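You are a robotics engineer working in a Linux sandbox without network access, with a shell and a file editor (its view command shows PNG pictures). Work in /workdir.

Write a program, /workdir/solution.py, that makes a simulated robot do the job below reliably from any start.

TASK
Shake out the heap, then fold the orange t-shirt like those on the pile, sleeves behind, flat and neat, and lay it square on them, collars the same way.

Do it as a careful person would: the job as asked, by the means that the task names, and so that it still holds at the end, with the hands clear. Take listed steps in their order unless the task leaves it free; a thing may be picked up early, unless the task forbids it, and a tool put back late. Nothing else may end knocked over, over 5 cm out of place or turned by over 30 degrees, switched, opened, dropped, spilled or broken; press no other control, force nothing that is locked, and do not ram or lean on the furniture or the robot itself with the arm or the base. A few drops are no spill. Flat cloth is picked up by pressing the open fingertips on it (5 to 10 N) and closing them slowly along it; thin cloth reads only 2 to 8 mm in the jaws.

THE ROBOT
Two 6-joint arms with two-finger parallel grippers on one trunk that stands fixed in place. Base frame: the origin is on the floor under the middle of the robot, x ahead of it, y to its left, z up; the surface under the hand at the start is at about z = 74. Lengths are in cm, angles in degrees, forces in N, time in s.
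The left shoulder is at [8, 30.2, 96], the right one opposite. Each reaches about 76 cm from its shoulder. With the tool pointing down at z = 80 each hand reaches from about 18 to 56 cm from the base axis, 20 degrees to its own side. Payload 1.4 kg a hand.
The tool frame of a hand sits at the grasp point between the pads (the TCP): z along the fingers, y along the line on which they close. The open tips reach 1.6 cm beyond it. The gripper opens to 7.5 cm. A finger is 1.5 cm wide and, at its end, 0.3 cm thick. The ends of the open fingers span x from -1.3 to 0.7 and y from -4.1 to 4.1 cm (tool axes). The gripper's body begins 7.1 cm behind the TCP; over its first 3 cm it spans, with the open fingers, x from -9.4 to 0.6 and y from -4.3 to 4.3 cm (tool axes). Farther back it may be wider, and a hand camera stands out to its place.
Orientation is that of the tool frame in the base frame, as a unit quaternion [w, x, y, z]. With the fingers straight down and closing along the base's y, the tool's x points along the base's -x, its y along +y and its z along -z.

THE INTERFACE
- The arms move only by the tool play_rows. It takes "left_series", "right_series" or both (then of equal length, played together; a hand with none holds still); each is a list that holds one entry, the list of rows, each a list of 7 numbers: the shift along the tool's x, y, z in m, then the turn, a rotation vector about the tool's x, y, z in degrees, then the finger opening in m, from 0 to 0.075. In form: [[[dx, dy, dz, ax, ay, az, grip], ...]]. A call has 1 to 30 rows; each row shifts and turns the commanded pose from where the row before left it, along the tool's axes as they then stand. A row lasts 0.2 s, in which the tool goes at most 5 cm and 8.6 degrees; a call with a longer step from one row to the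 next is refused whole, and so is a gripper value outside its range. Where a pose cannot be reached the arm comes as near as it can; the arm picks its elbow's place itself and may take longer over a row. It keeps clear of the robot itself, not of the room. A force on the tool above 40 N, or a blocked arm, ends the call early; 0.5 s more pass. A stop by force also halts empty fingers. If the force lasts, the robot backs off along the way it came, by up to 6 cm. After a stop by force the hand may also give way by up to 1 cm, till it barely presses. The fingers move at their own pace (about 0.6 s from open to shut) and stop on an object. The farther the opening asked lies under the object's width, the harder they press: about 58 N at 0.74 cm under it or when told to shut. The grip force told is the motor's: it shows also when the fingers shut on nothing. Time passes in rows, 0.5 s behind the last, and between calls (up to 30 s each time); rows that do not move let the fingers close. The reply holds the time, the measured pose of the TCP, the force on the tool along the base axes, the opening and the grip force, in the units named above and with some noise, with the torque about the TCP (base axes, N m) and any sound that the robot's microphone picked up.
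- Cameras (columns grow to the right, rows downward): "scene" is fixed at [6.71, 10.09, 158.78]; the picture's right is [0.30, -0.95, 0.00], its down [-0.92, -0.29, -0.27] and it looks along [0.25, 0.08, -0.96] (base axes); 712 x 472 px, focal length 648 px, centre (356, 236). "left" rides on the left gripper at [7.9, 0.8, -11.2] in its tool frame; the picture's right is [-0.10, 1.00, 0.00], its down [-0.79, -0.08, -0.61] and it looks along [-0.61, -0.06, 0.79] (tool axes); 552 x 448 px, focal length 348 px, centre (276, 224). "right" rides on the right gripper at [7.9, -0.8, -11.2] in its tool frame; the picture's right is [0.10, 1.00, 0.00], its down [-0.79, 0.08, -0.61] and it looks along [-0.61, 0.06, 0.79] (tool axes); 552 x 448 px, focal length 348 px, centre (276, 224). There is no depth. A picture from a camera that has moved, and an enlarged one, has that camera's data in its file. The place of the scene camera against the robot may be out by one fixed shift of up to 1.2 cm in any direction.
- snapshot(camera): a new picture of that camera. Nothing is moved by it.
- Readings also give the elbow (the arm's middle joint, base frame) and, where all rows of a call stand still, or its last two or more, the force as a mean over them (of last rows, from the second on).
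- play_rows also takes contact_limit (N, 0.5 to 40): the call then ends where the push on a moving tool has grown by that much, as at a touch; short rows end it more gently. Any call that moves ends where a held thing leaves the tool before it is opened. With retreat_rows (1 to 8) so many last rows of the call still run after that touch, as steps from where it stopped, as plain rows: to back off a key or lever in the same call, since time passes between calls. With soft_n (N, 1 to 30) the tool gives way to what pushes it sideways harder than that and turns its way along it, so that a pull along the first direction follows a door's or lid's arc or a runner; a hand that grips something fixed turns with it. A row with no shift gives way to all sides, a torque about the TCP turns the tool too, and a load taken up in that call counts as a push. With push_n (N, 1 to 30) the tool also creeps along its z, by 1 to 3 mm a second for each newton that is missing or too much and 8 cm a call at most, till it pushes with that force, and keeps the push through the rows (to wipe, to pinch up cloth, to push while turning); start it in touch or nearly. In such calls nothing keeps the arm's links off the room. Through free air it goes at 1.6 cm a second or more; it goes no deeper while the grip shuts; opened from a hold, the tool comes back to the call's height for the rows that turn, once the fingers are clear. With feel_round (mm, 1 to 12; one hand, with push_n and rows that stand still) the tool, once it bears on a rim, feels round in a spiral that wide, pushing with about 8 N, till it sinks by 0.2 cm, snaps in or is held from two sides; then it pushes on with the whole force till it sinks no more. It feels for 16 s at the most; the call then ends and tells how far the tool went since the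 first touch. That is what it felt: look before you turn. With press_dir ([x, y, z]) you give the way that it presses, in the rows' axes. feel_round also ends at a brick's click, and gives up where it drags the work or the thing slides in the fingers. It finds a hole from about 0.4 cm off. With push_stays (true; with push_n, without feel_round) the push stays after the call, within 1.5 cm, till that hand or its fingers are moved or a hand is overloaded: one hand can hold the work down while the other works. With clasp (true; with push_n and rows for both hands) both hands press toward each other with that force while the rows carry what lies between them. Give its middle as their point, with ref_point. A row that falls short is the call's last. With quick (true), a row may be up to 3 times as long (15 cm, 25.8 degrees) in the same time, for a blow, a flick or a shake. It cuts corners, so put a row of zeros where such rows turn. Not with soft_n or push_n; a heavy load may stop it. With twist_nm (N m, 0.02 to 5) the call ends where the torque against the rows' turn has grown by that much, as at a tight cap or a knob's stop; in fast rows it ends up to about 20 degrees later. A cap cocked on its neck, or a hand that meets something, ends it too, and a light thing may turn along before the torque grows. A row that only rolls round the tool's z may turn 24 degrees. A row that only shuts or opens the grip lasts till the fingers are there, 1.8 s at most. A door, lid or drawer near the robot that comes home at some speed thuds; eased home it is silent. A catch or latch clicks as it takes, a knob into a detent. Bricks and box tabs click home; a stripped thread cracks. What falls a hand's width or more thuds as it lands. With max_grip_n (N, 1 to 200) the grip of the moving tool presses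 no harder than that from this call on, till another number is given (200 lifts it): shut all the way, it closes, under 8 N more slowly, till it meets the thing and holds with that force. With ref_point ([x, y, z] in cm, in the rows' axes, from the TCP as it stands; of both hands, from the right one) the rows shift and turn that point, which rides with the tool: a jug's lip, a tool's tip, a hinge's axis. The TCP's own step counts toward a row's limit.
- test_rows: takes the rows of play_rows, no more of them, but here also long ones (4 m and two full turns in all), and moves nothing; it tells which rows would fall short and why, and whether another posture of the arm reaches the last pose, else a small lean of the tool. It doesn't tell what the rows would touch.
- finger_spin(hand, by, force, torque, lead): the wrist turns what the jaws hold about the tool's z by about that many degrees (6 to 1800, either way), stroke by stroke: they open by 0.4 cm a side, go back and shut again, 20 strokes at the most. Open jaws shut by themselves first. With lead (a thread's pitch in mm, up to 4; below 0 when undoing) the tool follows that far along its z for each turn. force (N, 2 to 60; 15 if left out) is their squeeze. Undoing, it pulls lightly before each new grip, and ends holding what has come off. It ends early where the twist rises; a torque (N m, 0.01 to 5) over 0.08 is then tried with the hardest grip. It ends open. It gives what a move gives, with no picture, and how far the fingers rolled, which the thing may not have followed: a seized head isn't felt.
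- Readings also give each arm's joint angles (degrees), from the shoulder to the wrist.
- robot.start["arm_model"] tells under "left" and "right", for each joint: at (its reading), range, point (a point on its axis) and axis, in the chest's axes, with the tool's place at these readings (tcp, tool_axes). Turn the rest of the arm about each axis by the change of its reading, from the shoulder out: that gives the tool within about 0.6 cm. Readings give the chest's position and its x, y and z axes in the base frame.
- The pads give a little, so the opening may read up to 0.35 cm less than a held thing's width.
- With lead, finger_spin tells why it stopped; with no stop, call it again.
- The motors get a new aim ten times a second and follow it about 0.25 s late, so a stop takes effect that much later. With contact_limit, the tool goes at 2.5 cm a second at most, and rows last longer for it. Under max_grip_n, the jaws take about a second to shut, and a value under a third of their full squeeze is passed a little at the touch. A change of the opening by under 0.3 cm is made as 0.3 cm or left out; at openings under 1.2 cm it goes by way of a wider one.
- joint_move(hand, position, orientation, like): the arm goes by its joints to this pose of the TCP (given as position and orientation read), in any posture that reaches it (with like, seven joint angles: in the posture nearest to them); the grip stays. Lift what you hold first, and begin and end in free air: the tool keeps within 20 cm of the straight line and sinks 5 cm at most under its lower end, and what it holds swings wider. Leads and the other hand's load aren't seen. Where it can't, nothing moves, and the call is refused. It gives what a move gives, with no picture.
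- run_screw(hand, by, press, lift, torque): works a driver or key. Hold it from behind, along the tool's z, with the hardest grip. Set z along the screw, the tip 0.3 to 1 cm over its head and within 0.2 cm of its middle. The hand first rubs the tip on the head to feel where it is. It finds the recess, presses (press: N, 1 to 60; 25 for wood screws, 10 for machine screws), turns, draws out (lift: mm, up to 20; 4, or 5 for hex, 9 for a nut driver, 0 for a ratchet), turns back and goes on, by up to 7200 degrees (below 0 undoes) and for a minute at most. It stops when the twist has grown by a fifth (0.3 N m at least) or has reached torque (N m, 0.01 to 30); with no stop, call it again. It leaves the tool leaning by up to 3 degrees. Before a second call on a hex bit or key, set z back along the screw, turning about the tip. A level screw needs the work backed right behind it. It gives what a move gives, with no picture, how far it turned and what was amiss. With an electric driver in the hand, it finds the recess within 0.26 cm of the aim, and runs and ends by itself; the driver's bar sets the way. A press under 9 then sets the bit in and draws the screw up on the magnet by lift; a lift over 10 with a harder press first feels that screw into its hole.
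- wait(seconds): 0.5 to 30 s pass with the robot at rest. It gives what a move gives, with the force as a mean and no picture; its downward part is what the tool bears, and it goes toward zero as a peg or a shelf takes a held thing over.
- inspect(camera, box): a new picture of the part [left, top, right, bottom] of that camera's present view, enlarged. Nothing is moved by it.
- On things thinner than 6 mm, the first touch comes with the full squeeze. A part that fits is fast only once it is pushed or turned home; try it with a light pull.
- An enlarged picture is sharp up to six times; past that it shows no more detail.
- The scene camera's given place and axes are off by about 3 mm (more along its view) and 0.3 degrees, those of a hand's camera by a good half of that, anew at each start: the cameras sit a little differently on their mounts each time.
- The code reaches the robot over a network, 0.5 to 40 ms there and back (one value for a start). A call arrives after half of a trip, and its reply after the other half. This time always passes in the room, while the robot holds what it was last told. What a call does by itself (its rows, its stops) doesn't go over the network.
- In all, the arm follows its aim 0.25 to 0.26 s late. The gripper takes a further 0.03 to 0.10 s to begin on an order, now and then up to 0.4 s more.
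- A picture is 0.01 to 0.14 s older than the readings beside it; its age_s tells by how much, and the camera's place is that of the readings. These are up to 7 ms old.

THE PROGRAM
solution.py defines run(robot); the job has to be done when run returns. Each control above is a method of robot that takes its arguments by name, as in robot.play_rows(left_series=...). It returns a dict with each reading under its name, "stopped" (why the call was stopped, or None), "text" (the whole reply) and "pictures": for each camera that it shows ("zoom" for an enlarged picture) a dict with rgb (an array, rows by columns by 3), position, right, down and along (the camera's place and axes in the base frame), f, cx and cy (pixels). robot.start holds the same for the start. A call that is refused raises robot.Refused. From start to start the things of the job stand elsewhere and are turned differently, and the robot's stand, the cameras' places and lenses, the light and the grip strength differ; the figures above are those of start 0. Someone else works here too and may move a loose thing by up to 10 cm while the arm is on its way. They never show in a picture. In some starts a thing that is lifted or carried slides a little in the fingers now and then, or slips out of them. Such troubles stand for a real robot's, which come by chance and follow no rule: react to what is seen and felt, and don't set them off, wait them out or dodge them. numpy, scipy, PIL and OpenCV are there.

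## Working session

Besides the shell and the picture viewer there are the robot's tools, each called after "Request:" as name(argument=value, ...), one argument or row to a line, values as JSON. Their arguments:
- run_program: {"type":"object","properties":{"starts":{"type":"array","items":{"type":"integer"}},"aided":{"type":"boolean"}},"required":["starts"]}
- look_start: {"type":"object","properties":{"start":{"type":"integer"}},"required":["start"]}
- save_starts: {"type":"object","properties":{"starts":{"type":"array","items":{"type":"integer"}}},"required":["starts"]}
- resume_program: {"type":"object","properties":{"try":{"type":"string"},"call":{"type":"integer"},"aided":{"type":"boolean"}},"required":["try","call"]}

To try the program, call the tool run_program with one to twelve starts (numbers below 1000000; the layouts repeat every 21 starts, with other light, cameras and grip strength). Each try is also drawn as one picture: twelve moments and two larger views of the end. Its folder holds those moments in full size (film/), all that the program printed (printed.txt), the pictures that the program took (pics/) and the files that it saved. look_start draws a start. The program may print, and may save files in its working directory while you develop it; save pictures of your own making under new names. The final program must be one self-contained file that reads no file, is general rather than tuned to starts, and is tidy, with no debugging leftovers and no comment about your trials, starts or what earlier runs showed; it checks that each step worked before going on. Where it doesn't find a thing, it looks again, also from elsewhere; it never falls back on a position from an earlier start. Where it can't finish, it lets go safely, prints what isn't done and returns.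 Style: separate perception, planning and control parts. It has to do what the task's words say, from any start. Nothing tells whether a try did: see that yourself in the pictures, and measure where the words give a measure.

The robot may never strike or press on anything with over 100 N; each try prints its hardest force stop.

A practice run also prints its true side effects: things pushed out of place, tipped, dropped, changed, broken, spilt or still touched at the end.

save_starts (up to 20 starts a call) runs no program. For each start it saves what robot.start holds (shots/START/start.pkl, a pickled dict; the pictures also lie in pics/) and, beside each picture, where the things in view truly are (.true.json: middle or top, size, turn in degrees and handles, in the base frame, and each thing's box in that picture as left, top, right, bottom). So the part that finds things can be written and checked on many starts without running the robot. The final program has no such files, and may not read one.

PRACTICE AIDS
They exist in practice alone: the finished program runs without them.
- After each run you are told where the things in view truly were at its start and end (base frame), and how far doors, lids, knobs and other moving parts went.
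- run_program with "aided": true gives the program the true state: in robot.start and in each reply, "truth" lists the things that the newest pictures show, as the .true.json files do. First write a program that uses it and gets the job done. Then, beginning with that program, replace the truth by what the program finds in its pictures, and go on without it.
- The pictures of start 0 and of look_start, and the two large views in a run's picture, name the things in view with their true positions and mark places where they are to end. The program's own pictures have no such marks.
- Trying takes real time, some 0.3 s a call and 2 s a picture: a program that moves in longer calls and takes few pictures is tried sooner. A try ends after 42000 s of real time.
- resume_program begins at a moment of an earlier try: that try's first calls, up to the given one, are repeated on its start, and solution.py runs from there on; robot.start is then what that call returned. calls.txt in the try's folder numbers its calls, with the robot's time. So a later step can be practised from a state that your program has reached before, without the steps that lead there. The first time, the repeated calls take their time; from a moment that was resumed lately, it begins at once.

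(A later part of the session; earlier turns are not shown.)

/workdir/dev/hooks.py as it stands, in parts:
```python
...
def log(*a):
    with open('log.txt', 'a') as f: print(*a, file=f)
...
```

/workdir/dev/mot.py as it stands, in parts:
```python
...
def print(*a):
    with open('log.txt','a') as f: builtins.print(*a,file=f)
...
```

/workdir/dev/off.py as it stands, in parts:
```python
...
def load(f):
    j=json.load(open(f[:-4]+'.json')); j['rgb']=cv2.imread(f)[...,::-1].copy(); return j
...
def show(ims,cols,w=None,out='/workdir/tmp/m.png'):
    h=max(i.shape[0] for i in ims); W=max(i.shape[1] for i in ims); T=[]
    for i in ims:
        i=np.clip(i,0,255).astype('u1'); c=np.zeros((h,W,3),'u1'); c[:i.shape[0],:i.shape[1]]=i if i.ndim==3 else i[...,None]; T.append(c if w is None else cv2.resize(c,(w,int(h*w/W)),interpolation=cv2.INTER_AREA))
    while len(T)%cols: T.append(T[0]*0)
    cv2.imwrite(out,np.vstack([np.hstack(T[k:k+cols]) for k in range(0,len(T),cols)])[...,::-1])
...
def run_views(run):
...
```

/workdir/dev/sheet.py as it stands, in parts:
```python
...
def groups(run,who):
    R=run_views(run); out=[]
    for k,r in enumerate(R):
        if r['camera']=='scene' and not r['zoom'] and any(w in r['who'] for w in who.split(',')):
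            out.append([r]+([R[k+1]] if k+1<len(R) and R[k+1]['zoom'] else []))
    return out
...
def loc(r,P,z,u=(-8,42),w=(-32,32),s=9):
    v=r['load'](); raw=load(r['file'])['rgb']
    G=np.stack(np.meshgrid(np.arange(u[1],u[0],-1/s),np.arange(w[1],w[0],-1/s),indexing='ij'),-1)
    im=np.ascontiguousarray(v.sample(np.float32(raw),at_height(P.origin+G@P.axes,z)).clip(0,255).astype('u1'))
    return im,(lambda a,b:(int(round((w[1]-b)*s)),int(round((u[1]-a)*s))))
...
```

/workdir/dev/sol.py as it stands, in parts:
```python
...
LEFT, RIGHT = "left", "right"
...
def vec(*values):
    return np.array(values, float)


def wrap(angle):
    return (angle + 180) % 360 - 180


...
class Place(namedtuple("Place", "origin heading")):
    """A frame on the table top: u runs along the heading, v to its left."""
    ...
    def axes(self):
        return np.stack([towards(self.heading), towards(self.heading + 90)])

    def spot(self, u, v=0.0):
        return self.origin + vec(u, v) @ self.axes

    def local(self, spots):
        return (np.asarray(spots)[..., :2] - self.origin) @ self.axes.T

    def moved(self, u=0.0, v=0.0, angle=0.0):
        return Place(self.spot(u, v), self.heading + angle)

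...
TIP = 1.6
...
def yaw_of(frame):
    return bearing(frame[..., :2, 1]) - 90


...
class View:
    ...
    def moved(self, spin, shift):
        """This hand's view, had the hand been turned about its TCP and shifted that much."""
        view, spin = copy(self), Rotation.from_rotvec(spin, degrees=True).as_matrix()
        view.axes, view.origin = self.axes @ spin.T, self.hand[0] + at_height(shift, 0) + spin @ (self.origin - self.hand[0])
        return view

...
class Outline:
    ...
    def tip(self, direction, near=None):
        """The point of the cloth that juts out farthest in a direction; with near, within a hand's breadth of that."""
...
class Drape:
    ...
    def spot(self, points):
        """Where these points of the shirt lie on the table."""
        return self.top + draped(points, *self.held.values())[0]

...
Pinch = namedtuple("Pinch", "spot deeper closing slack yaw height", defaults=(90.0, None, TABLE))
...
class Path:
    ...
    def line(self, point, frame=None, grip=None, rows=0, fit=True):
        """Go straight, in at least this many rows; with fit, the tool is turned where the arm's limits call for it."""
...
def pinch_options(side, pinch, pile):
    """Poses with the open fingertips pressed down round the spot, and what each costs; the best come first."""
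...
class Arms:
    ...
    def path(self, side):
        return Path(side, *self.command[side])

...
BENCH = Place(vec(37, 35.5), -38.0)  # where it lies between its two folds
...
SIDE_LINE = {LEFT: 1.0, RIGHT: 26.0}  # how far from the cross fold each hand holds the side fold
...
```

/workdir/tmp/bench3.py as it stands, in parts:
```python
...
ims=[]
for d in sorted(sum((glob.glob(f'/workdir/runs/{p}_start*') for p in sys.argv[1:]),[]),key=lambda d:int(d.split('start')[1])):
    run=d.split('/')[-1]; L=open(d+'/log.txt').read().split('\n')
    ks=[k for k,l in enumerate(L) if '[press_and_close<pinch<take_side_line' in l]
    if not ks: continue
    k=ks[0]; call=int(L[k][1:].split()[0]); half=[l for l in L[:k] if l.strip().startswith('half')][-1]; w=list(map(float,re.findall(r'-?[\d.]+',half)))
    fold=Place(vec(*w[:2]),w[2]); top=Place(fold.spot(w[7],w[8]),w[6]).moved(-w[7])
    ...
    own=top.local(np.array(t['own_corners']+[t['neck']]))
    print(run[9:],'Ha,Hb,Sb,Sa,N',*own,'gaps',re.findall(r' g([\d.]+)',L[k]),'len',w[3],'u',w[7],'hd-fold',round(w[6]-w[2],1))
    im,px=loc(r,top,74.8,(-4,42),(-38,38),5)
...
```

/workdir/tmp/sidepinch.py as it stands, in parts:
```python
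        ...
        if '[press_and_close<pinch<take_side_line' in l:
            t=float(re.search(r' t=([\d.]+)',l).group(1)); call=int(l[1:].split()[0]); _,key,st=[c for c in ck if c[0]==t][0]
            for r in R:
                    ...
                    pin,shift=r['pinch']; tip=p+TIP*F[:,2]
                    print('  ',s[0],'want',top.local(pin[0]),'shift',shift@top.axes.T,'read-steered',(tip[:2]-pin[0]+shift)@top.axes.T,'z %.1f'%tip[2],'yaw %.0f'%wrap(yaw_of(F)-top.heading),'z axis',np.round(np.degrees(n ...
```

View /workdir/tmp/m.png

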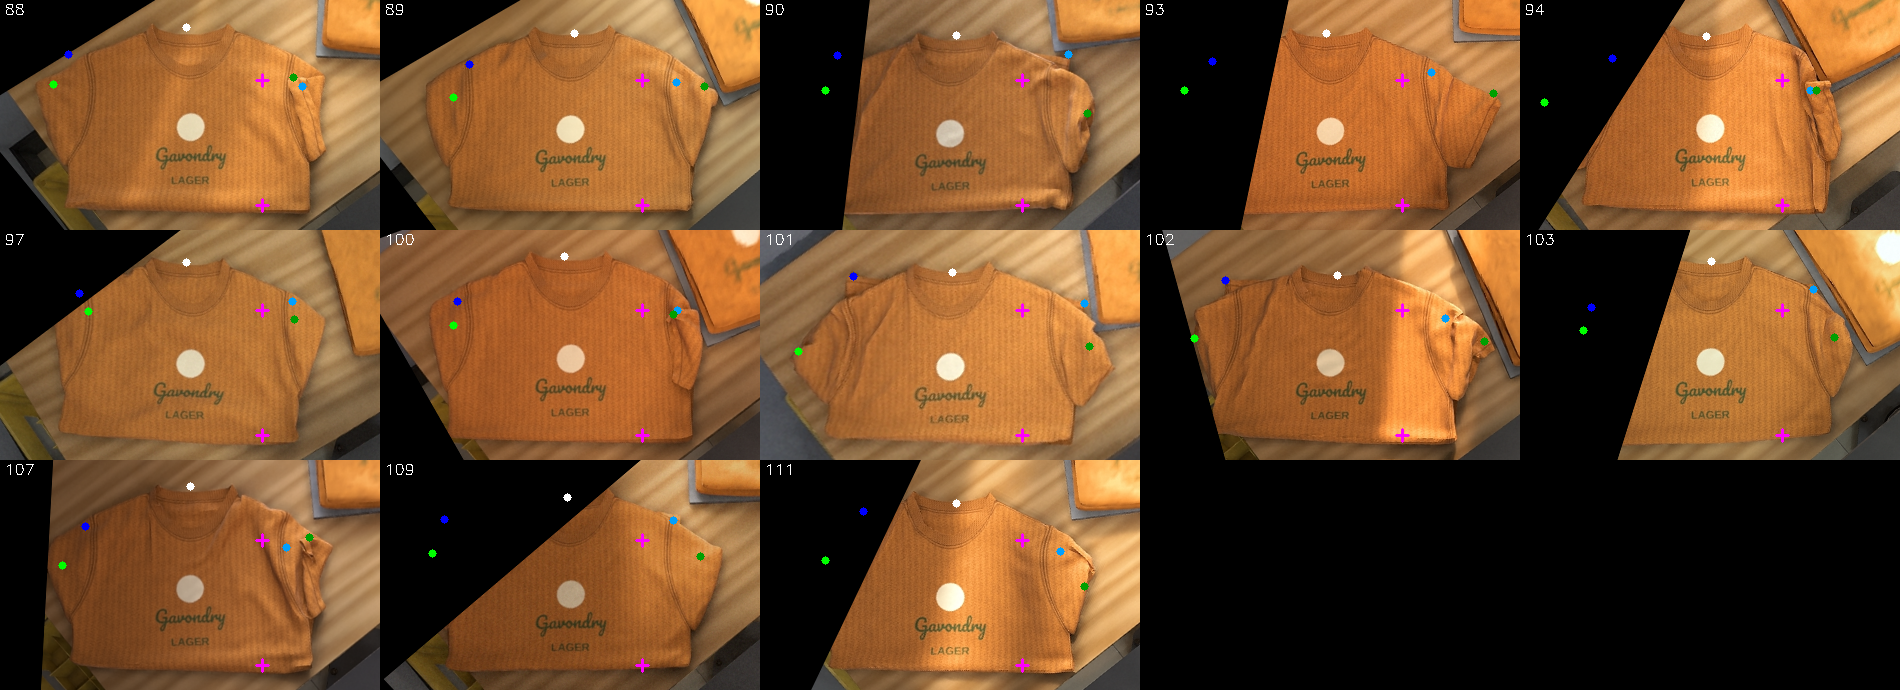

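```bash
cd /workdir; diff <(sed -n '/^TIME_ALLOWED/,/^class Job/p;/def fold_across/,/def put_down/p' src_052/f_task.py) <(sed -n '/^TIME_ALLOWED/,/^class Job/p;/def fold_across/,/def put_down/p' src_054/f_task.py); grep -B12 -A6 "TROUBLE" runs/054_start110/log.txt | grep -A18 -B0 -E "half|take_hem" | cut -c1-230 | head -70
```

```text
0a1,20
> TIME_ALLOWED = 1500.0  # after this the shirt is not shaken out anew
> TIME_FOR_A_GO = 400.0
> MIDDLE = 16.0  # the y along which the shirt is spread out
> BENCH = Place(vec(37, 35.5), -38.0)  # where it lies between its two folds
> DOT_TO_FOLD = 14.8
> DOT_ON_PILE = vec(-2.6, 0.0)
> LAY_SKEW = 2.5  # how far the shirt lands turned to the left of where it is aimed
> GATHER = 0.8  # how far the jaws draw the shirt's middle toward them
> PACKET_TOP = PILE_TOP + 3.0
> SIDE_LINE = {LEFT: 1.0, RIGHT: 26.0}  # how far from the cross fold each hand holds the side fold
> # Ways of the hands, as (distance along the lay, height[, forward tilt[, turn]]).
> WHIP = [(45.5, 143.5), (34.5, 144.5), (30.5, 149.5), (42.5, 146.5), (53.5, 137.5), (66.5, 135.5), (61.5, 145), (62.5, 143),
>         (62.5, 128.5), (57, 117), (48.5, 106), (40, 96)]
> CROSS_LAY = [(37.5, 108.5), (30, 103.5), (2, 81, 15), (-1, 77.3, 25)]
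> SIDE_LAY_STARTS = [(-10, 127), (-10, 124), (-7, 124), (-4, 124), (-1, 123)]
> SIDE_DRAG = [(6, 108), (27.2, 104.5, 0, -11), (14, 106, 0, -3)]
> SIDE_LAY = [(-11.3, 86, 20), (-14.3, 82.2, 30)]
> 
> 
> class Job:
18c38
<         dot = find_dot(outline.views, fold.spot(DOT_TO_FOLD), TABLE + 0.8)
---
>         dot = self.find_print(outline.views, fold.spot(DOT_TO_FOLD), TABLE + 0.8, LEFT)
49c69
<         return vec(*self.pile.local(dot) - self.top_dot, heading - self.pile.heading)
---
>         return vec(*self.pile.local(dot) - self.top_dot, heading - self.pile.heading - LAY_SKEW / 2)
54c74
<         aim = self.pile.moved(np.mean([*SIDE_LINE.values()]) - (FOLDED_SIZE[0] + longer) / 2 - LAY_CREEP)
---
>         aim = self.pile.moved(np.mean([*SIDE_LINE.values()]) - (FOLDED_SIZE[0] + longer) / 2, 0, -LAY_SKEW)
57,58c77,79
<         self.on_pile, self.top_dot = True, DOT_ON_PILE + (longer / 2, 0)
<         for tries_left in (2, 1, 0):
---
>         self.on_pile, self.top_dot = True, DOT_ON_PILE + (longer / 2, -GATHER)
>         # A fold that is laid again comes out wider, so the shirt is then dragged less far.
>         for tries_left, short in ((2, 0.0), (1, 1.3), (0, 1.8)):
61c82
<             self.arms.carry(taut.way(place, SIDE_LAY), speed=2.5)
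---
>             self.arms.carry(taut.way(place, [(u - short, *rest) for u, *rest in SIDE_DRAG] + SIDE_LAY), speed=2.5)
64c85
<             if not tries_left or (np.abs(error) < (1.7, 1.5, 4.0)).all():
---
>             if not tries_left or (np.abs(error) < (1.6, 1.7, 5.5)).all():
66,67c87,88
<             aim = aim.moved(*-0.9 * np.clip(error, (-4, -4, -9), (4, 4, 9)))
<             self.arms.carry(ridge.wider(2).way(place, [(-11.3, 86, 20), (3, 104), (2, 122)]), speed=4)
---
>             aim = aim.moved(*-vec(0.8, 0.6, 0.5) * np.clip(error, (-4, -4, -10), (4, 4, 10)))
>             self.arms.carry(ridge.wider(2).way(place, [SIDE_LAY[0], (3, 104), (2, 122)]), speed=4)
70c91
<     def check_packet(self):
---
>     def check_packet(self, slack):
72,73c93,96
<         pile, views = self.fit_pile(self.pile)
<         dot, wanted = self.find_top_dot(self.pile, views), self.top_dot
---
>         self.park()
>         fixed, spots = self.eyes.look("scene"), self.pile.grid(FOLDED_SIZE + 6, 7)
>         closer = self.eyes.look_at(RIGHT, spots, unseen(fixed, spots))
>         dot, wanted = self.find_top_dot(self.pile, fixed), self.top_dot
75,76c98,100
<         note("packet", self.top_dot - wanted, overhang(views, pile), self.pile.local(pile.origin), pile.heading - self.pile.heading)
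<         if np.abs(self.top_dot - wanted).max() > 2.6 or overhang(views, pile) > 15:
---
>         faults = vec(*np.abs(self.top_dot - wanted), overhang(fixed, self.pile), overhang(closer, fit_pile(closer, self.pile)))
>         note("packet", self.top_dot - wanted, faults[2:])
>         if (faults > vec(2.2, 2.0, 2.7, 5.0) + slack).any():
   half (34.5,37.4,-40.0) 35.45 -25.81 19.17 -38.46 15.67 3.01
   TROUBLE job the cloth lies out of reach
#255 [let_go<put_down<fold] 2s t=394.6 | l [ 40.2  44.1 109.9] e[ 0.1 -0.2 -0.1] 1d F[-4 -1 -4] g3.0 | r [ 18.1 -53.1 107.6] e[-0.1 -0.1  0.3] 2d F[-1  1 -2] g4.51
#256 [travel<park<put_down] 2s t=397.1 | l [ 18.2  53.2 100.2] e[0.  0.3 0.2] 2d F[2 2 2] g4.5 | r [ 18.1 -53.2 100.9] e[-0.1 -0.2  0.9] 1d F[-1 -1  1] g4.51
#257 see scene
#258 see scene(zoom)
#259 [travel<look_at<fit_pile] 3s t=399.6 | r [ 52.  -31.8  97.2] e[-0.9  1.2  0.2] 2d F[-8  1 -2] g0.0
#260 see right T [[72.9, 33.2, 74.6], [41.1, 11.5, 74.1], [42.9, 4.8, 75.3], [68.0, 45.4, 75.4]] neck [62.6, 16.1, 74.2] open 0.48 top 77.2 P78 [46.8, -17.9] -11.0 P76 [46.3, -17.2] -13.0 P74 [46.7, -17.6] -12.0
--
#308 see scene(zoom) T [[36.7, 26.7, 74.1], [37.9, -15.7, 76.2], [68.5, -17.9, 76.9], [68.0, 47.3, 81.9]] neck [69.0, 15.1, 74.2] open 0.53 top 85.4 P78 [48.6, -29.8] 10.0 P76 [47.9, -29.3] 7.0 P74 [48.4, -29.6] 9.0
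   landed 0.25
   hem (array([32.2, 24.8]), array([ 37.8, -14.5])) 0.62
#309 [let_go<take_lowest<find_hem] 32s t=474.9 | l [64.4 46.6 90.6] e[ 0.6  0.4 -0.3] 1d F[8 3 3] g2.98 | r [ 65.3 -16.5  91. ] e[0.8 0.3 0.1] 2d F[7 1 2] g3.0
#310 [travel<hover<pinch] 8s t=477.1 | l [34.2 23.7 78. ] e[-0.2  0.1  0.4] 1d F[0 1 2] g4.48 | r [ 39.3 -13.2  78.6] e[-0.2 -0.5  1. ] 1d F[1 0 2] g4.5
#311 see left T [[36.7, 26.7, 74.1], [38.0, -15.7, 76.2], [69.0, -18.0, 75.0], [70.7, 47.0, 74.1]] neck [69.0, 15.2, 74.2] open 0.59 top 78.5 P76 [47.9, -29.3] 7.0 P78 [48.6, -29.8] 10.0 P74 [48.4, -29.6] 9.0
   hover l [34.4 23.5] c98 yaw 12 lean 0 shift [-0.1  0. ]
#312 see right
   hover r [ 39.5 -12.7] c98 yaw 12 lean 0 shift [0.1 0. ]
#313 [press_and_close<pinch<take_hem] 49s t=479.6 | l [34.4 23.6 75.9] e[ 1.4 -0.4  1.4] 2d F[1 0 4] g3.06 | r [ 39.2 -13.2  75.9] e[1.4 0.5 2.2] 3d F[ 0 -1  2] g2.87
    ! stops so far: 1, the hardest at 51 N
    ! stopped in row 9 (right hand): the force on the tool passed its limit at 51 N (the readings are from after the stop); the commanded pose is now the measured one
   TROUBLE hem a move ended early: stopped in row 9 (right hand): the force on the tool passed its limit at 51 N (the readings are from after the stop); the commanded pose is now the measured one
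#314 [let_go<put_down<find_hem] 27s t=481.4 | l [34.4 23.6 82.6] e[-0.   0.  -0.7] 0d F[ 0  0 -2] g3.05 | r [ 39.2 -13.1  82.7] e[ 0.   0.1 -0.5] 1d F[ 2  1 -1] g3.04
    ! stops so far: 1, the hardest at 51 N
#315 [travel<park<put_down] 2s t=483.5 | l [18.5 53.1 99. ] e[ 0.3  0.1 -1. ] 1d F[ 0 -1 -2] g4.55 | r [ 18.1 -53.3  99.9] e[-0.1 -0.4 -0.1] 1d F[ 0 -3  2] g4.54
    ! stops so far: 1, the hardest at 51 N
   anchored left [ 0.  -0.  -0.7] 1.07
   anchored right [-0.2 -0.3 -0.1] 0.89
--
    ! stops so far: 1, the hardest at 51 N
#610 [carry<take_tail<find_hem] 29s t=948.3 | l [ 44.3  46.8 103.3] e[ 1.  -0.4 -0.7] 2d F[-5 -4 -7] g0.38
    ! stops so far: 1, the hardest at 51 N
#611 see scene T [[38.9, 22.4, 74.2], [47.2, 3.4, 74.1], [34.2, 9.1, 74.1], [40.8, 43.3, 97.2]] neck [45.2, 39.7, 81.1] open 0.28 top 104.3
#612 see scene(zoom) T [[38.9, 22.4, 74.2], [47.2, 3.4, 74.1], [34.1, 9.1, 74.1], [40.5, 43.3, 97.3]] neck [45.0, 39.5, 81.2] open 0.28 top 104.4
   tail [46.  -2.2]
#613 [travel<hover<pinch] 34s t=951.5 | r [46.  -0.1 78.7] e[-0.7  0.   1.1] 1d F[-1  0  0] g4.55
    ! stops so far: 1, the hardest at 51 N
```

```bash
cd /workdir; grep -n LAY_CREEP src_052/*.py | head -2; grep -B14 "TROUBLE job the cloth lies" runs/054_start110/log.txt | cut -c1-200 | head -8;  grep -B6 "TROUBLE hem the cloth lies" runs/054_start106/log.txt | cut -c1-240; cat > tmp/feas.py <<'E'
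import sys; sys.path.insert(0,'/workdir/dev')
from off import *
pile=Place(vec(48,-20),-20.)
for dh in (-5,0,5):
  for du in (-3,-1.5,0):
    row=''
    for dv in range(-4,6):
        top=BENCH.moved(du,dv,dh); r=''
        for side, closing, slack in ((LEFT, 90, 25), (RIGHT, 100, 8)):
            try: c=pinch_options(side,Pinch(top.spot(SIDE_LINE[side], -14.3), 0, top.heading + closing, slack, top.heading),pile)[2][0]; r+='%3.0f'%c
            except Trouble: r+='  X'
        row+=r+' |'
    print(dh,du,row)
E
python3 tmp/feas.py; grep -E "push|stop|top dot" runs/054_start111/log.txt | tail -22 | cut -c1-200
```

```text
src_052/f_task.py:7:LAY_CREEP = 1.3  # how far toward the collar the shirt lands from where it is aimed
src_052/f_task.py:363:        aim = self.pile.moved(np.mean([*SIDE_LINE.values()]) - (FOLDED_SIZE[0] + longer) / 2 - LAY_CREEP)
#249 see right(zoom)
   pile (46.4,-17.3,-13.0) 0.78
   dot 0.7 [ 43.8 -16.2  78.9]
   top dot [-2.8  0.2]
#250 [travel<park<survey] 4s t=390.1 | r [ 18.  -53.6 100.2] e[-0.2 -0.7  0.2] 3d F[ 2 -4  2] g4.51
#251 see scene T [[72.9, 33.2, 74.6], [41.1, 11.5, 74.1], [42.9, 4.8, 75.3], [68.0, 45.4, 75.4]] neck [62.6, 16.1, 74.2] open 0.48 top 77.2
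#252 see scene(zoom)
#253 [travel<look_at<survey] 3s t=392.8 | l [ 39.8  43.9 108.3] e[-0.3 -0.5 -0.7] 4d F[-4 -1 -3] g0.0
#403 [carry<lay_away<take_lowest] 88s t=701.2 | l [ 28.9  27.6 136.7] e[ 0.4 -0.4 -0.1] 2d F[ 1  2 -5] g0.22 | r [ 28.5 -35.2 137.1] e[0.1 0.9 0.3] 2d F[ 1  4 -4] g0.19
#404 [carry<lay_away<take_lowest] 79s t=705.0 | l [67.4 27.5 83.3] e[-0.6 -0.5 -0.3] 2d F[-10   0  -2] g0.22 | r [ 66.5 -35.7  83.1] e[-1.5  0.4 -0.5] 3d F[-8  1 -1] g0.19
#405 see scene T [[70.1, 28.2, 82.5], [44.3, 19.9, 74.2], [64.2, 0.3, 75.0], [72.3, -9.7, 75.3]] neck [66.6, -34.3, 79.7] open 0.28 top 84.0 P78 [45.9, -33.7] 11.0 P74 [45.7, -33.5] 10.0 P76 [45.2, -33.2] 8.0
   landed 11.75
   hem None 0.75
#406 [let_go<take_lowest<find_hem] 36s t=706.5 | r [ 66.3 -35.8  91.4] e[ 0.6 -0.   0.5] 2d F[ 2 -1  1] g3.0
   TROUBLE hem the cloth lies out of reach
--
#449 [carry<lay_away<take_lowest] 95s t=779.5 | l [ 28.5  27.1 138. ] e[ 0.1 -0.2  0.2] 2d F[2 1 2] g0.19 | r [ 28.2 -34.1 138.6] e[-0.2  1.2  0.8] 2d F[ 1  4 -1] g0.24
#450 [carry<lay_away<take_lowest] 71s t=783.3 | l [67.4 26.4 83.7] e[-0.6 -0.8  0.1] 2d F[-11  -1  -3] g0.19 | r [ 66.3 -35.   83. ] e[-1.7  0.2 -0.7] 4d F[-9  2 -2] g0.24
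#451 see scene T [[66.2, 25.2, 75.7], [51.4, 22.8, 75.2], [63.0, 0.3, 76.1], [63.8, -24.9, 76.3]] neck [66.8, -33.9, 80.5] open 0.29 top 84.0 P78 [45.9, -33.7] 11.0 P74 [45.7, -33.5] 10.0 P76 [45.2, -33.2] 8.0
   landed 12.25
   hem None 0.75
#452 [let_go<take_lowest<find_hem] 35s t=785.0 | r [ 66.2 -35.1  91.4] e[ 0.5 -0.1  0.5] 1d F[ 2 -1  0] g3.05
   TROUBLE hem the cloth lies out of reach
-5 -3  11 11 |  8 15 |  9 20 |  9 25 |  6 34 |  4 47 |  5 52 |  8112 |  8112 |  6  X |
-5 -1.5  11  9 |  9 14 |  3 19 |  5 28 |  8 32 |  6 40 |  4 44 |  6103 |  8103 |  8  X |
-5 0   9  8 |  6 12 |  4 21 |  4 26 |  6 36 |  8 41 |  5 41 |  4 94 |  6 95 |  8  X |
0 -3   6 19 |  9 27 | 11 32 |  4 32 |  3 37 |  5 74 |  8 74 |  6  X |  4  X |  5  X |
0 -1.5   7 21 |  8 26 |  6 31 |  6 35 |  4 59 |  4 65 |  6 66 |  8126 |  6  X |  4  X |
0 0   3 24 |  2 24 |  4 29 |  7 34 |  5 51 |  3 56 |  4116 |  6117 |  8  X |  6  X |
5 -3  10 26 |  9 31 |  2 37 |  4 42 |  6 97 |  6 98 |  3  X |  4  X |  6  X |  8  X |
5 -1.5   8 25 |  5 29 |  3 38 |  2 39 |  5 88 |  7  X |  5  X |  3  X |  4  X |  6  X |
5 0   3 26 |  6 30 |  4 37 |  2 37 |  3 80 |  5  X |  7  X |  5  X |  3  X |  4  X |
   TROUBLE push a move ended early: stopped in row 3 (right hand): the force on the tool passed its limit at 46 N (the readings are from after the stop); the commanded pose is now the measured one
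    ! stops so far: 1, the hardest at 46 N
    ! stops so far: 1, the hardest at 46 N
   top dot [-2.5 -1.3]
   push [-19.   11.5   1.    0.    3.5] (52.0,-33.4,-15.4) 1.86
   push cost 6.0
#427 [travel<_feel_table<push_pile] 3s t=674.1 | r [ 27.3 -18.   79.6] e[-0.7 -0.8  0.1] 3d F[0 0 2] g0.0
    ! stops so far: 1, the hardest at 46 N
#428 [_feel_table<push_pile<move_pile] 1s t=676.0 | r [ 27.3 -17.9  75.5] e[ 0.1 -0.   0.7] 0d F[-2  0  9] g0.0
    ! stops so far: 1, the hardest at 46 N
#429 [push_pile<move_pile<restore_pile] 1s t=676.9 | r [ 27.5 -18.   75.5] e[-1.9 -0.5 -0.1] 4d F[-13   3   9] g0.0
    ! stops so far: 1, the hardest at 46 N
#430 [push_pile<move_pile<restore_pile] 1s t=677.9 | r [ 27.8 -18.2  75.5] e[-4.1 -0.2 -0.2] 8d F[-24   8  28] g0.0
    ! stops so far: 1, the hardest at 46 N
#431 [push_pile<move_pile<restore_pile] 1s t=678.9 | r [ 27.8 -18.1  75.6] e[-8.9 -0.8 -0.1] 11d F[-1  3  4] g0.0
    ! stops so far: 2, the hardest at 46 N
    ! stopped in row 3 (right hand): the force on the tool passed its limit at 46 N (the readings are from after the stop); the commanded pose is now the measured one
   TROUBLE push a move ended early: stopped in row 3 (right hand): the force on the tool passed its limit at 46 N (the readings are from after the stop); the commanded pose is now the measured one
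    ! stops so far: 2, the hardest at 46 N
    ! stops so far: 2, the hardest at 46 N
   top dot [-2.5 -1.3]
    ! stops so far: 2, the hardest at 46 N
```

```bash
cd /workdir; python3 - <<'E'
import glob,re
for f in sorted(glob.glob('runs/05[24]_start*/log.txt'),key=lambda d:int(d.split('start')[1].split('/')[0])):
    L=open(f).read().split('\n')
    for k,l in enumerate(L):
        if l.strip().startswith('push ['):
            blk=[]
            for m in L[k+1:k+80]:
                if 'look_at' in m or 'park' in m: break
                blk.append(m)
            feel=[m for m in blk if '[_feel_table' in m]; st=[m for m in blk if '[push_pile' in m]; sag=[m.split()[1] for m in blk if m.strip().startswith('sag')]
            g=lambda m:re.sub(r'\s+',' ',' '.join(re.search(r'e(\[.*?\]) \d+d F(\[.*?\])',m).groups())).replace('[ ','[')
            if feel: print(f.split('start')[1][:3],re.sub(r'\s+',' ',l.split(']')[0][9:]),'@',re.sub(r'\s+',' ',re.search(r'r \[(.*?)\]',feel[0]).group(1)),'sag',*sag,'|',' | '.join(g(m) for m in st[:3]))
E
```

```text
88/ -15. -15.5 0. 1. 17.  @  25.8 -51.1 75.7 sag -0.17 | [-0.3 -0.8 -0.2] [0 -6 0] | [-0.4 -0.2 -0.4] [2 -4 -2] | [-0.4 -0.8 -0.4] [2 -4 -2]
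88/ -15. 15.5 0. -1. 17.  @ 48.2 -0.1 76.  sag 0.41 | [0.1 1.2 0.1] [6 9 1] | [0.5 1.9 0.2] [5 9 1] | [1.6 2. 0.2] [5 8 1]
89/ -15. -15.5 0. 1. 21.  @  35.8 -54.2 75.8 sag 0.02 | [-0.1 -0.7 -0.3] [3 -6 -1] | [-0.6 0.2 -0.4] [4 -4 -2] | [-0.2 -0.7 -0.4] [3 -5 -2]
89/ -11.2 15.5 0. -1. 17.  @ 38.7 4. 76.1 sag 0.31 | [-0.3 1.3 -0. ] [3 9 0] | [-0.4 1.4 -0.1] [2 7 1] | [-0.2 1.2 -0.2] [2 6 -1]
90/ -15. -15.5 0. 1. 17.  @  31.1 -51.8 75.8 sag -0.05 | [-0.2 -0.7 -0.2] [1 -5 0] | [-0.4 -0.5 -0.4] [2 -5 -2] | [-0.3 -0.8 -0.4] [3 -4 -2]
90/ -15. 15.5 0. -1. 17.  @ 50.5 1.4 75.7 sag 0.17 | [0.5 1. -0.1] [5 9 -1] | [0.6 1.3 -0.2] [5 8 -1] | [1.1 1.8 -0.4] [3 7 -1]
93/ -15. -15.5 0. 1. 13.  @  28.1 -49.8 75.8 sag -0.05 | [-0.4 -0.6 -0.2] [0 -6 2] | [-0.3 -0.5 -0.3] [1 -3 0] | [-0.4 -0.7 -0.4] [0 -5 -1]
93/ -11.2 15.5 0. -1. 13.  @ 52.9 -3.8 75.6 sag 0.12 | [0.3 0.9 -0.1] [6 9 0] | [0. 0.7 -0.2] [4 8 -1] | [1. 1.7 -0.4] [6 6 -2]
94/ -15. -15.5 0. 1. 19.  @  50. -51.7 75.6 sag -0.19 | [0.1 -1.4 -0.1] [6 -9 2] | [0.2 -1.3 -0.3] [4 -6 2] | [0.6 -1.1 -0.5] [4 -5 -1]
94/ -15. -15.5 0. 1. 3.5 @  38.5 -34.6 75.5 sag -0.29 | [-0.5 -1.2 -0.2] [0 -5 4] | [0. -0.6 -0.3] [3 -2 0] | [0.2 -1.3 -0.4] [1 -5 2]
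94/ -15. 15.5 0. -1. 21.  @ 42.7 8. 75.7 sag 0.21 | [-0. 1.1 -0.1] [1 9 0] | [-0.3 1. -0.2] [1 9 0] | [0. 1.4 -0.4] [2 7 -2]
97/ -15. -15.5 0. 1. 19.  @  30.8 -54.6 75.8 sag -0.01 | [-0.6 -0. -0.6] [3 -5 -2] | [0. -1.1 -0.5] [2 -6 -2] | [-0.4 -0.8 -0.3] [2 -4 -2]
97/ -15. 15.5 0. -1. 17.  @ 35. 3.3 75.9 sag 0.1 | [-0.6 0.7 -0. ] [3 10 1] | [-0.5 0.4 -0.1] [4 7 1] | [-0.1 1.5 -0.2] [3 6 0]
100 -15. -15.5 0. 1. 25.  @  41. -55.4 76.  sag 0.13 | [-0.1 -0.6 -0.1] [6 -6 -1] | [-0.8 -0.2 -0.2] [4 -6 -1] | [-0.3 -0.8 -0.4] [4 -5 -2]
100 -15. 15.5 0. -1. 25.  @ 37.4 7.1 76.  sag 0.32 | [-0.1 1. -0. ] [2 9 1] | [-0.2 1.3 -0.1] [1 8 1] | [0.4 1.3 -0.2] [1 7 0]
101 -11.2 -15.5 0. 1. 19.  @  30.7 -55.4 75.9 sag 0.11 | [-0.3 -0.5 -0.3] [1 -4 -2] | [-0.4 -0.4 -0.3] [2 -4 -2] | [-0.4 -1.1 -0.5] [2 -5 -2]
101 -7.5 15.5 0. -1. 17.  @ 47.6 -0.5 75.8 sag 0.19 | [-0.1 0.9 -0.1] [6 8 0] | [-0.1 1. -0.1] [5 8 0] | [0.9 2.2 -0.4] [5 6 -2]
102  -7.5 -15.5 0. 1. 23.  @  36.2 -58.2 75.9 sag 0.07 | [-0.8 -0.7 -0.3] [4 -6 0] | [-1.1 0. -0.4] [3 -4 -2] | [-0.5 -1.1 -0.3] [3 -5 -2]
102 -11.2 15.5 0. -1. 25.  @ 32.7 4.6 76.  sag 0.17 | [-0.3 0.7 -0.1] [4 9 1] | [-0.9 0.6 -0.2] [3 8 0] | [-0.6 1. -0.4] [2 6 -1]
103 -15. -15.5 0. 1. 25.  @  39.6 -56.9 75.8 sag -0.06 | [-0. -1.4 -0.1] [4 -9 2] | [0. -1.4 -0.2] [4 -6 2] | [0.1 -1.2 -0.4] [4 -6 1]
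103 -15. 15.5 0. -1. 27.  @ 31.5 7.1 76.1 sag 0.26 | [0.4 0.7 -0. ] [3 9 2] | [-0.2 0.9 -0.1] [1 8 1] | [0.4 1. -0.3] [1 7 0]
107 -15. -15.5 0. 1. 19.  @  31.3 -54.7 76.5 sag 0.72 | [-0.8 -0.2 0.1] [3 -5 -2] | [-0.8 -0.3 0.3] [2 -3 -2] | [-0.8 -1.1 0.2] [2 -4 -2]
107 -15. 15.5 0. -1. 17.  @ 47.4 0. 75.5 sag -0.02 | [-0.6 0.3 -0.4] [6 8 -1] | [-0.8 0.4 -0.6] [3 8 -3] | [0.1 0.6 -0.5] [4 7 -2]
107 -15. 15.5 0. -1. 9.  @ 41.5 -6.5 76.  sag 0.21 | [-1.1 -0.2 -0.4] [5 5 -1] | [-0.7 0.6 -0.4] [5 6 -2] | [-0.6 0.7 -0.1] [4 5 -2]
109 -15. -15.5 0. 1. 17.  @  27. -52.5 75.9 sag 0.04 | [-0.3 -0.2 -0.3] [2 -4 -2] | [-0.5 -0.1 -0.3] [2 -3 -3] | [-0.5 -0.8 -0.4] [2 -4 -2]
109 -15. 15.5 0. -1. 15.  @ 50.1 -2.5 76.  sag 0.37 | [0.1 1. 0.1] [5 8 2] | [0.4 1.7 0.2] [4 8 0] | [1.7 2.1 0.1] [6 7 0]
110 -11.2 -15.5 0. 1. 19.  @  38.5 -53.5 75.9 sag 0.04 | [-0.4 -0.9 -0.3] [2 -6 0] | [-0.8 -0.2 -0.5] [5 -4 -2] | [-0.5 -1.1 -0.4] [2 -6 -3]
110 -11.2 15.5 0. -1. 19.  @ 39. 4.9 76.4 sag 0.64 | [0. 0.4 0.3] [4 9 3] | [0. 0.7 0.5] [3 8 2] | [0.8 2. 0.6] [3 8 2]
111 -15. -15.5 0. 1. 15.  @  33. -52.4 75.6 sag 0.01 | [-0.5 -1.1 -0.1] [2 -9 2] | [-0.5 -0.5 -0.3] [2 -6 -1] | [-0.7 -0.9 -0.5] [2 -5 -2]
111 -15. 15.5 0. -1. 15.  @ 49.6 0.5 75.7 sag 0.18 | [-0.2 1. -0.1] [5 8 -1] | [-0.3 1.1 -0.2] [4 8 0] | [0.6 1.6 -0.4] [5 6 -2]
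111 -19. 11.5 1. 0. 3.5 @  27. -18. 75.5 sag -0.11 | [-2.2 -0.6 -0.1] [-12 3 12] | [-4.4 -0.2 -0.2] [-24 7 26] | [-8.9 -0.9 -0.1] [1 2 4]
111 -19. 11.5 1. 0. 3.5 @  27.3 -17.9 75.5 sag -0.1 | [-1.9 -0.5 -0.1] [-13 3 9] | [-4.1 -0.2 -0.2] [-24 8 28] | [-8.9 -0.8 -0.1] [-1 3 4]
```

```bash
cd /workdir; python3 - <<'E'
import cv2,numpy as np
ims=[]
for s in (101,103,107,109,111):
    im=cv2.imread(f'runs/054_start{s}/film.png'); print(im.shape); ims.append(im)
cv2.imwrite('tmp/m.png',ims[0])
E
```

```text
(1000, 1280, 3)
(1000, 1280, 3)
(1000, 1280, 3)
(1000, 1280, 3)
(1000, 1280, 3)
```

View /workdir/tmp/m.png

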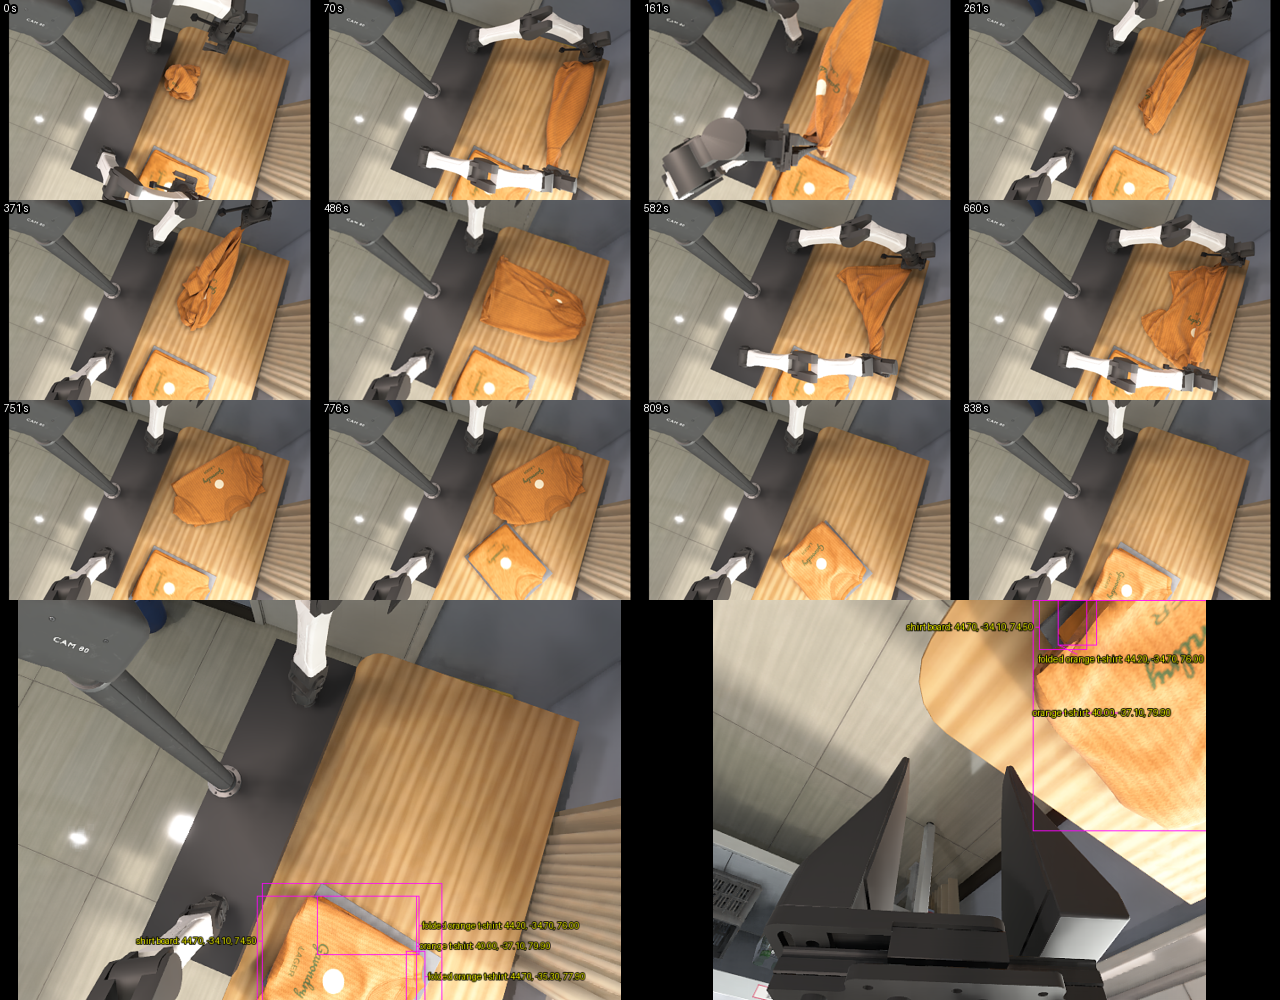

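```bash
cd /workdir; cat > tmp/pk5.py <<'E'
import sys; sys.path.insert(0,'/workdir/dev')
from sheet import *
ims=[]
for d in sorted(sum((glob.glob(f'/workdir/runs/{p}') for p in sys.argv[1:]),[])):
    run=d.split('/')[-1]; R=run_views(run); k=[i for i,r in enumerate(R) if 'check_packet' in r['who']]
    if not k: continue
    rs=[r for r in R[k[0]:k[0]+9] if not r['zoom'] and r['camera']=='right'][:2]
    for r in rs:
        im=load(r['file'])['rgb'].copy(); cv2.putText(im,run.split('start')[1]+' #%d '%r['call'],(4,14),0,.5,(255,255,255),1); ims.append(im)
show(ims,4,w=480)
E
rm -f tmp/m.png; python3 tmp/pk5.py '054_start*'
```

```text
(no output)
```

View /workdir/tmp/m.png

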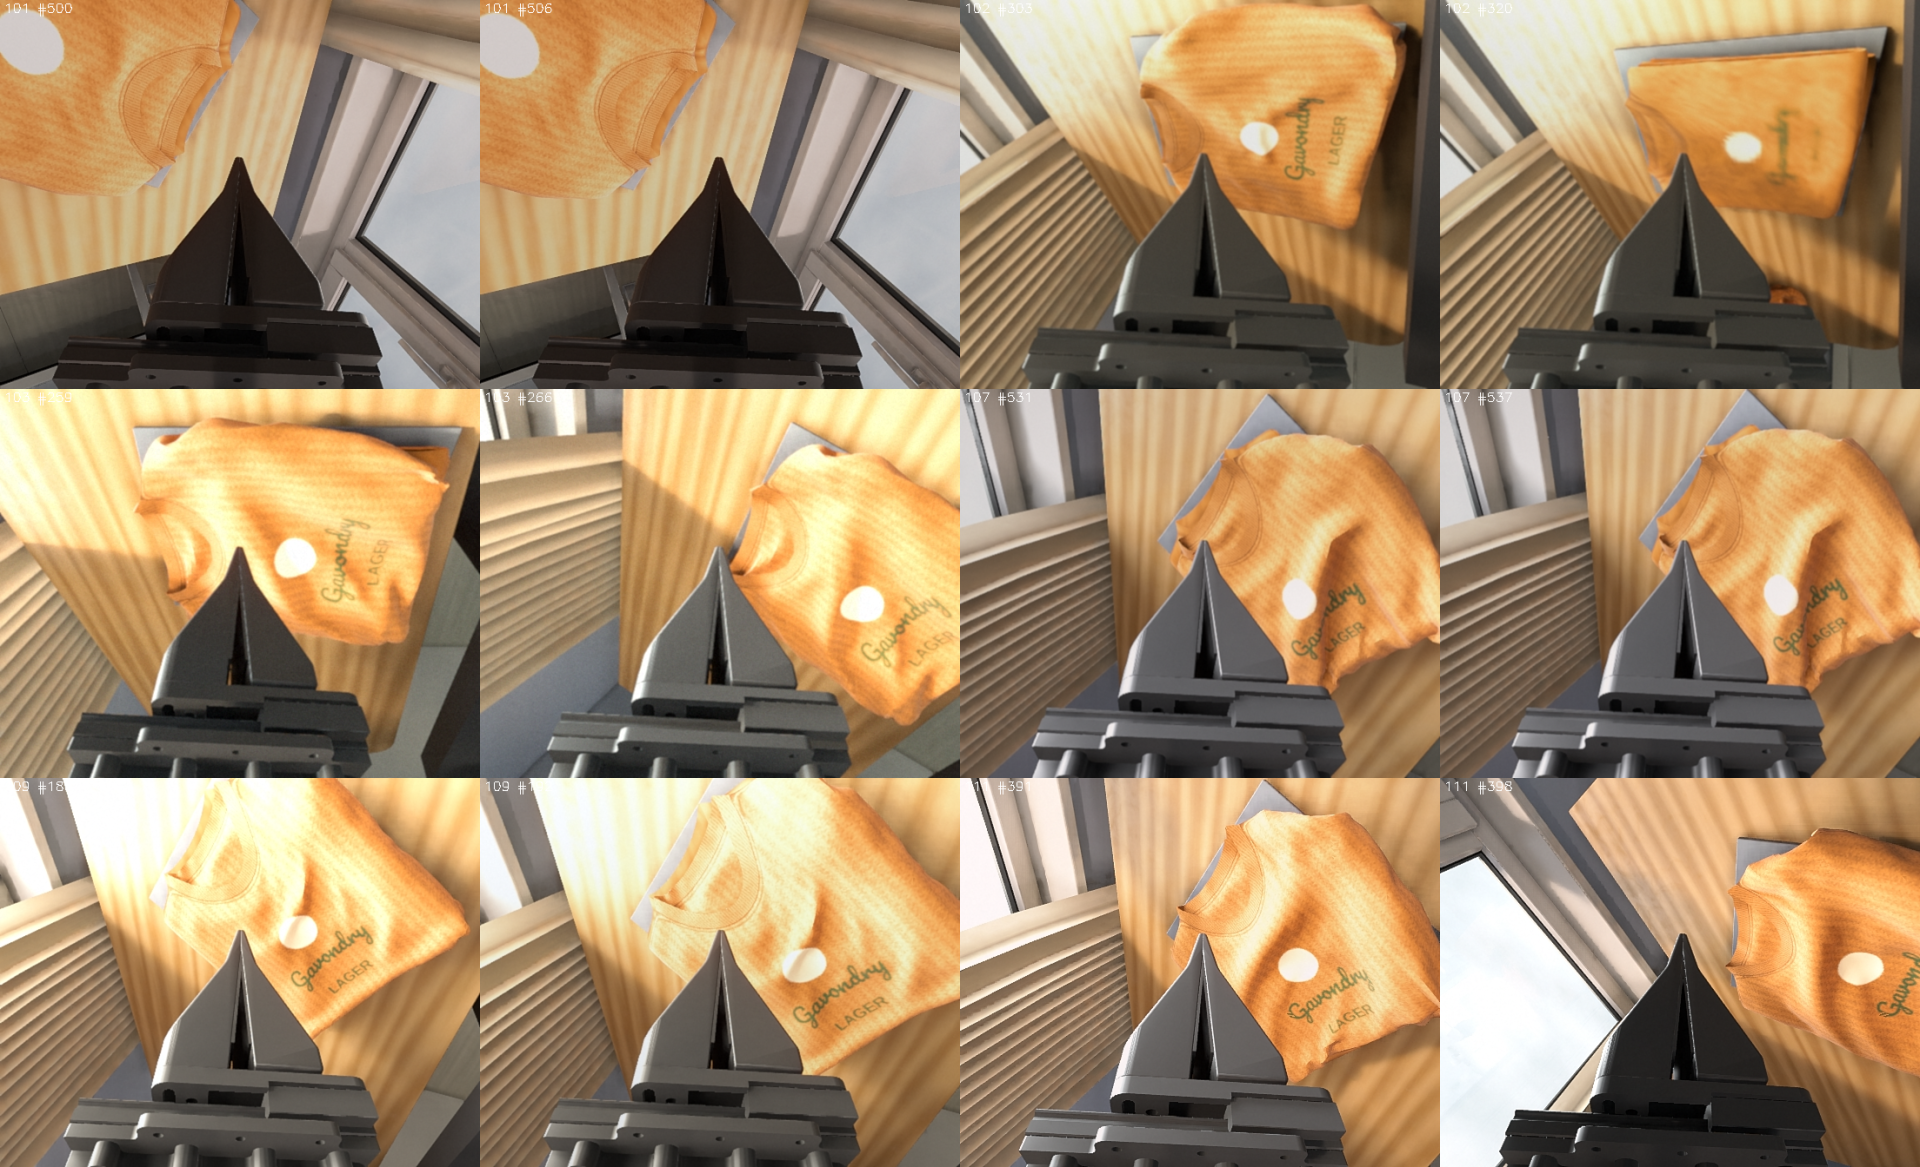

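```bash
cd /workdir; cat > tmp/lp.py <<'E'
import sys,re; sys.path.insert(0,'/workdir/dev')
from sheet import *
ims=[]
for d in sorted(sum((glob.glob(f'/workdir/runs/{p}_start*') for p in sys.argv[1:]),[]),key=lambda d:int(d.split('start')[1])):
    run=d.split('/')[-1]; L=open(d+'/log.txt').read().split('\n'); ck=pickle.load(open(d+'/ck.pkl','rb'))
    ks=[k for k,l in enumerate(L) if '[press_and_close<pinch<take_side_line' in l]
    if not ks: continue
    k=ks[0]; l=L[k]; call=int(l[1:].split()[0]); half=[x for x in L[:k] if x.strip().startswith('half')][-1]; w=list(map(float,re.findall(r'-?[\d.]+',half)))
    fold=Place(vec(*w[:2]),w[2]); top=Place(fold.spot(w[7],w[8]),w[6]).moved(-w[7])
    R=run_views(run); r=[r for r in R if call-3<=r['call']<call and r['camera']=='left' and 'pinch' in r][-1]
    t=float(re.search(r' t=([\d.]+)',l).group(1)); _,key,st=[c for c in ck if c[0]==t][0]; F=r['state']['command'][LEFT][1]; tip=vec(*key[:3])+TIP*F[:,2]
    pin,shift=r['pinch']; gap=re.findall(r' g([\d.]+)',l)[0]; e=re.search(r'l \[.*?\] (e\[.*?\]) \d+d (F\[.*?\])',l).groups()
    print(run[9:],'gap',gap,'want',top.local(pin[0]),'in fold frame',fold.local(pin[0]),'shift',shift@top.axes.T,'read',top.local(tip),'z %.1f'%tip[2],'yaw %.0f'%wrap(yaw_of(F)-top.heading),'lean',np.round(np.degrees(np.arcsin(F[:2,2]@top.axes.T))),*e)
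    im,px=loc(r,top,74.5,(-6,10),(-26,-4),16)
    for s in (-1,1): cv2.drawMarker(im,px(*top.local(tip[:2]+s*3.5*F[:2,1])),(255,0,255),cv2.MARKER_CROSS,14,2)
    cv2.line(im,px(0,-26),px(0,-4),(0,255,255),1)
    cv2.putText(im,run[9:]+' '+gap,(4,16),0,.6,(255,255,255),2); ims.append(im)
show(ims,5)
E
rm -f tmp/m.png; python3 tmp/lp.py 052 054
```

```text
88 gap 0.64 want [  1.  -14.3] in fold frame [  1.2 -14.9] shift [-0.9  0.2] read [  1.5 -14.3] z 74.4 yaw 16 lean [0. 0.] e[ 1.1 -0.   0.6] F[ 2 -1  8]
89 gap 0.66 want [  1.  -14.3] in fold frame [  1.1 -12.9] shift [0.3 0.3] read [  0.9 -14.7] z 74.3 yaw 16 lean [0. 0.] e[ 1.4 -0.4  0.6] F[1 1 7]
90 gap 0.0 want [  1.  -14.3] in fold frame [  0.5 -14.7] shift [-1.4 -0.2] read [  2. -13.] z 74.5 yaw 22 lean [0. 0.] e[2.8 0.1 1. ] F[ 2 -1  4]
93 gap 0.54 want [  1.  -14.3] in fold frame [  0.4 -15. ] shift [-0.4  0.3] read [  2.1 -13.5] z 74.4 yaw -23 lean [14. -6.] e[ 3.  -0.1  0.7] F[3 2 6]
94 gap 0.68 want [  1.  -14.3] in fold frame [  1.5 -16.1] shift [-0.1 -0.9] read [  1.8 -12.8] z 74.6 yaw -27 lean [13. -7.] e[ 2.7 -0.4  0.9] F[ 1 -1  7]
97 gap 0.42 want [  1.  -14.3] in fold frame [  1.8 -16.9] shift [0.4 0.1] read [  0.2 -14.1] z 74.1 yaw -25 lean [14. -6.] e[1.3 0.1 0.3] F[2 1 2]
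100 gap 0.64 want [  1.  -14.3] in fold frame [  1.2 -14.5] shift [-1.  -0.8] read [  1.7 -14.5] z 74.2 yaw 19 lean [0. 0.] e[ 0.6 -0.9  0.5] F[ 1 -1  6]
101 gap 0.82 want [  1.  -14.3] in fold frame [  1.5 -13.3] shift [-0.2  0.5] read [  1.5 -14.8] z 74.3 yaw -3 lean [ 7. -0.] e[ 2.6 -0.9  0.8] F[ 2 -1  5]
102 gap 0.63 want [  1.  -14.3] in fold frame [  1.8 -13.2] shift [ 1.  -0.3] read [  0.9 -13.5] z 74.3 yaw -20 lean [14. -5.] e[ 2.7 -0.2  0.7] F[0 0 5]
103 gap 0.31 want [  1.  -14.3] in fold frame [  0.4 -14.1] shift [-0.4 -0. ] read [  1.9 -13.3] z 74.6 yaw -27 lean [13. -7.] e[ 3.3 -0.   1. ] F[2 1 8]
107 gap 0.41 want [  1.  -14.3] in fold frame [  1.4 -14.5] shift [-1.1  0.2] read [  3.4 -13.2] z 74.7 yaw -21 lean [14. -5.] e[ 4.2 -0.5  1.3] F[1 1 8]
109 gap 0.43 want [  1.  -14.3] in fold frame [  0.7 -15.4] shift [-0.5  0.1] read [  2.  -13.3] z 74.5 yaw -22 lean [ 7. -3.] e[ 3.4 -0.2  0.9] F[ 1 -1  9]
111 gap 0.27 want [  1.  -14.3] in fold frame [  1.4 -13.9] shift [0.6 0.4] read [  0.7 -13.5] z 74.5 yaw 19 lean [0. 0.] e[ 3.3 -0.1  1. ] F[ 1  1 11]
```

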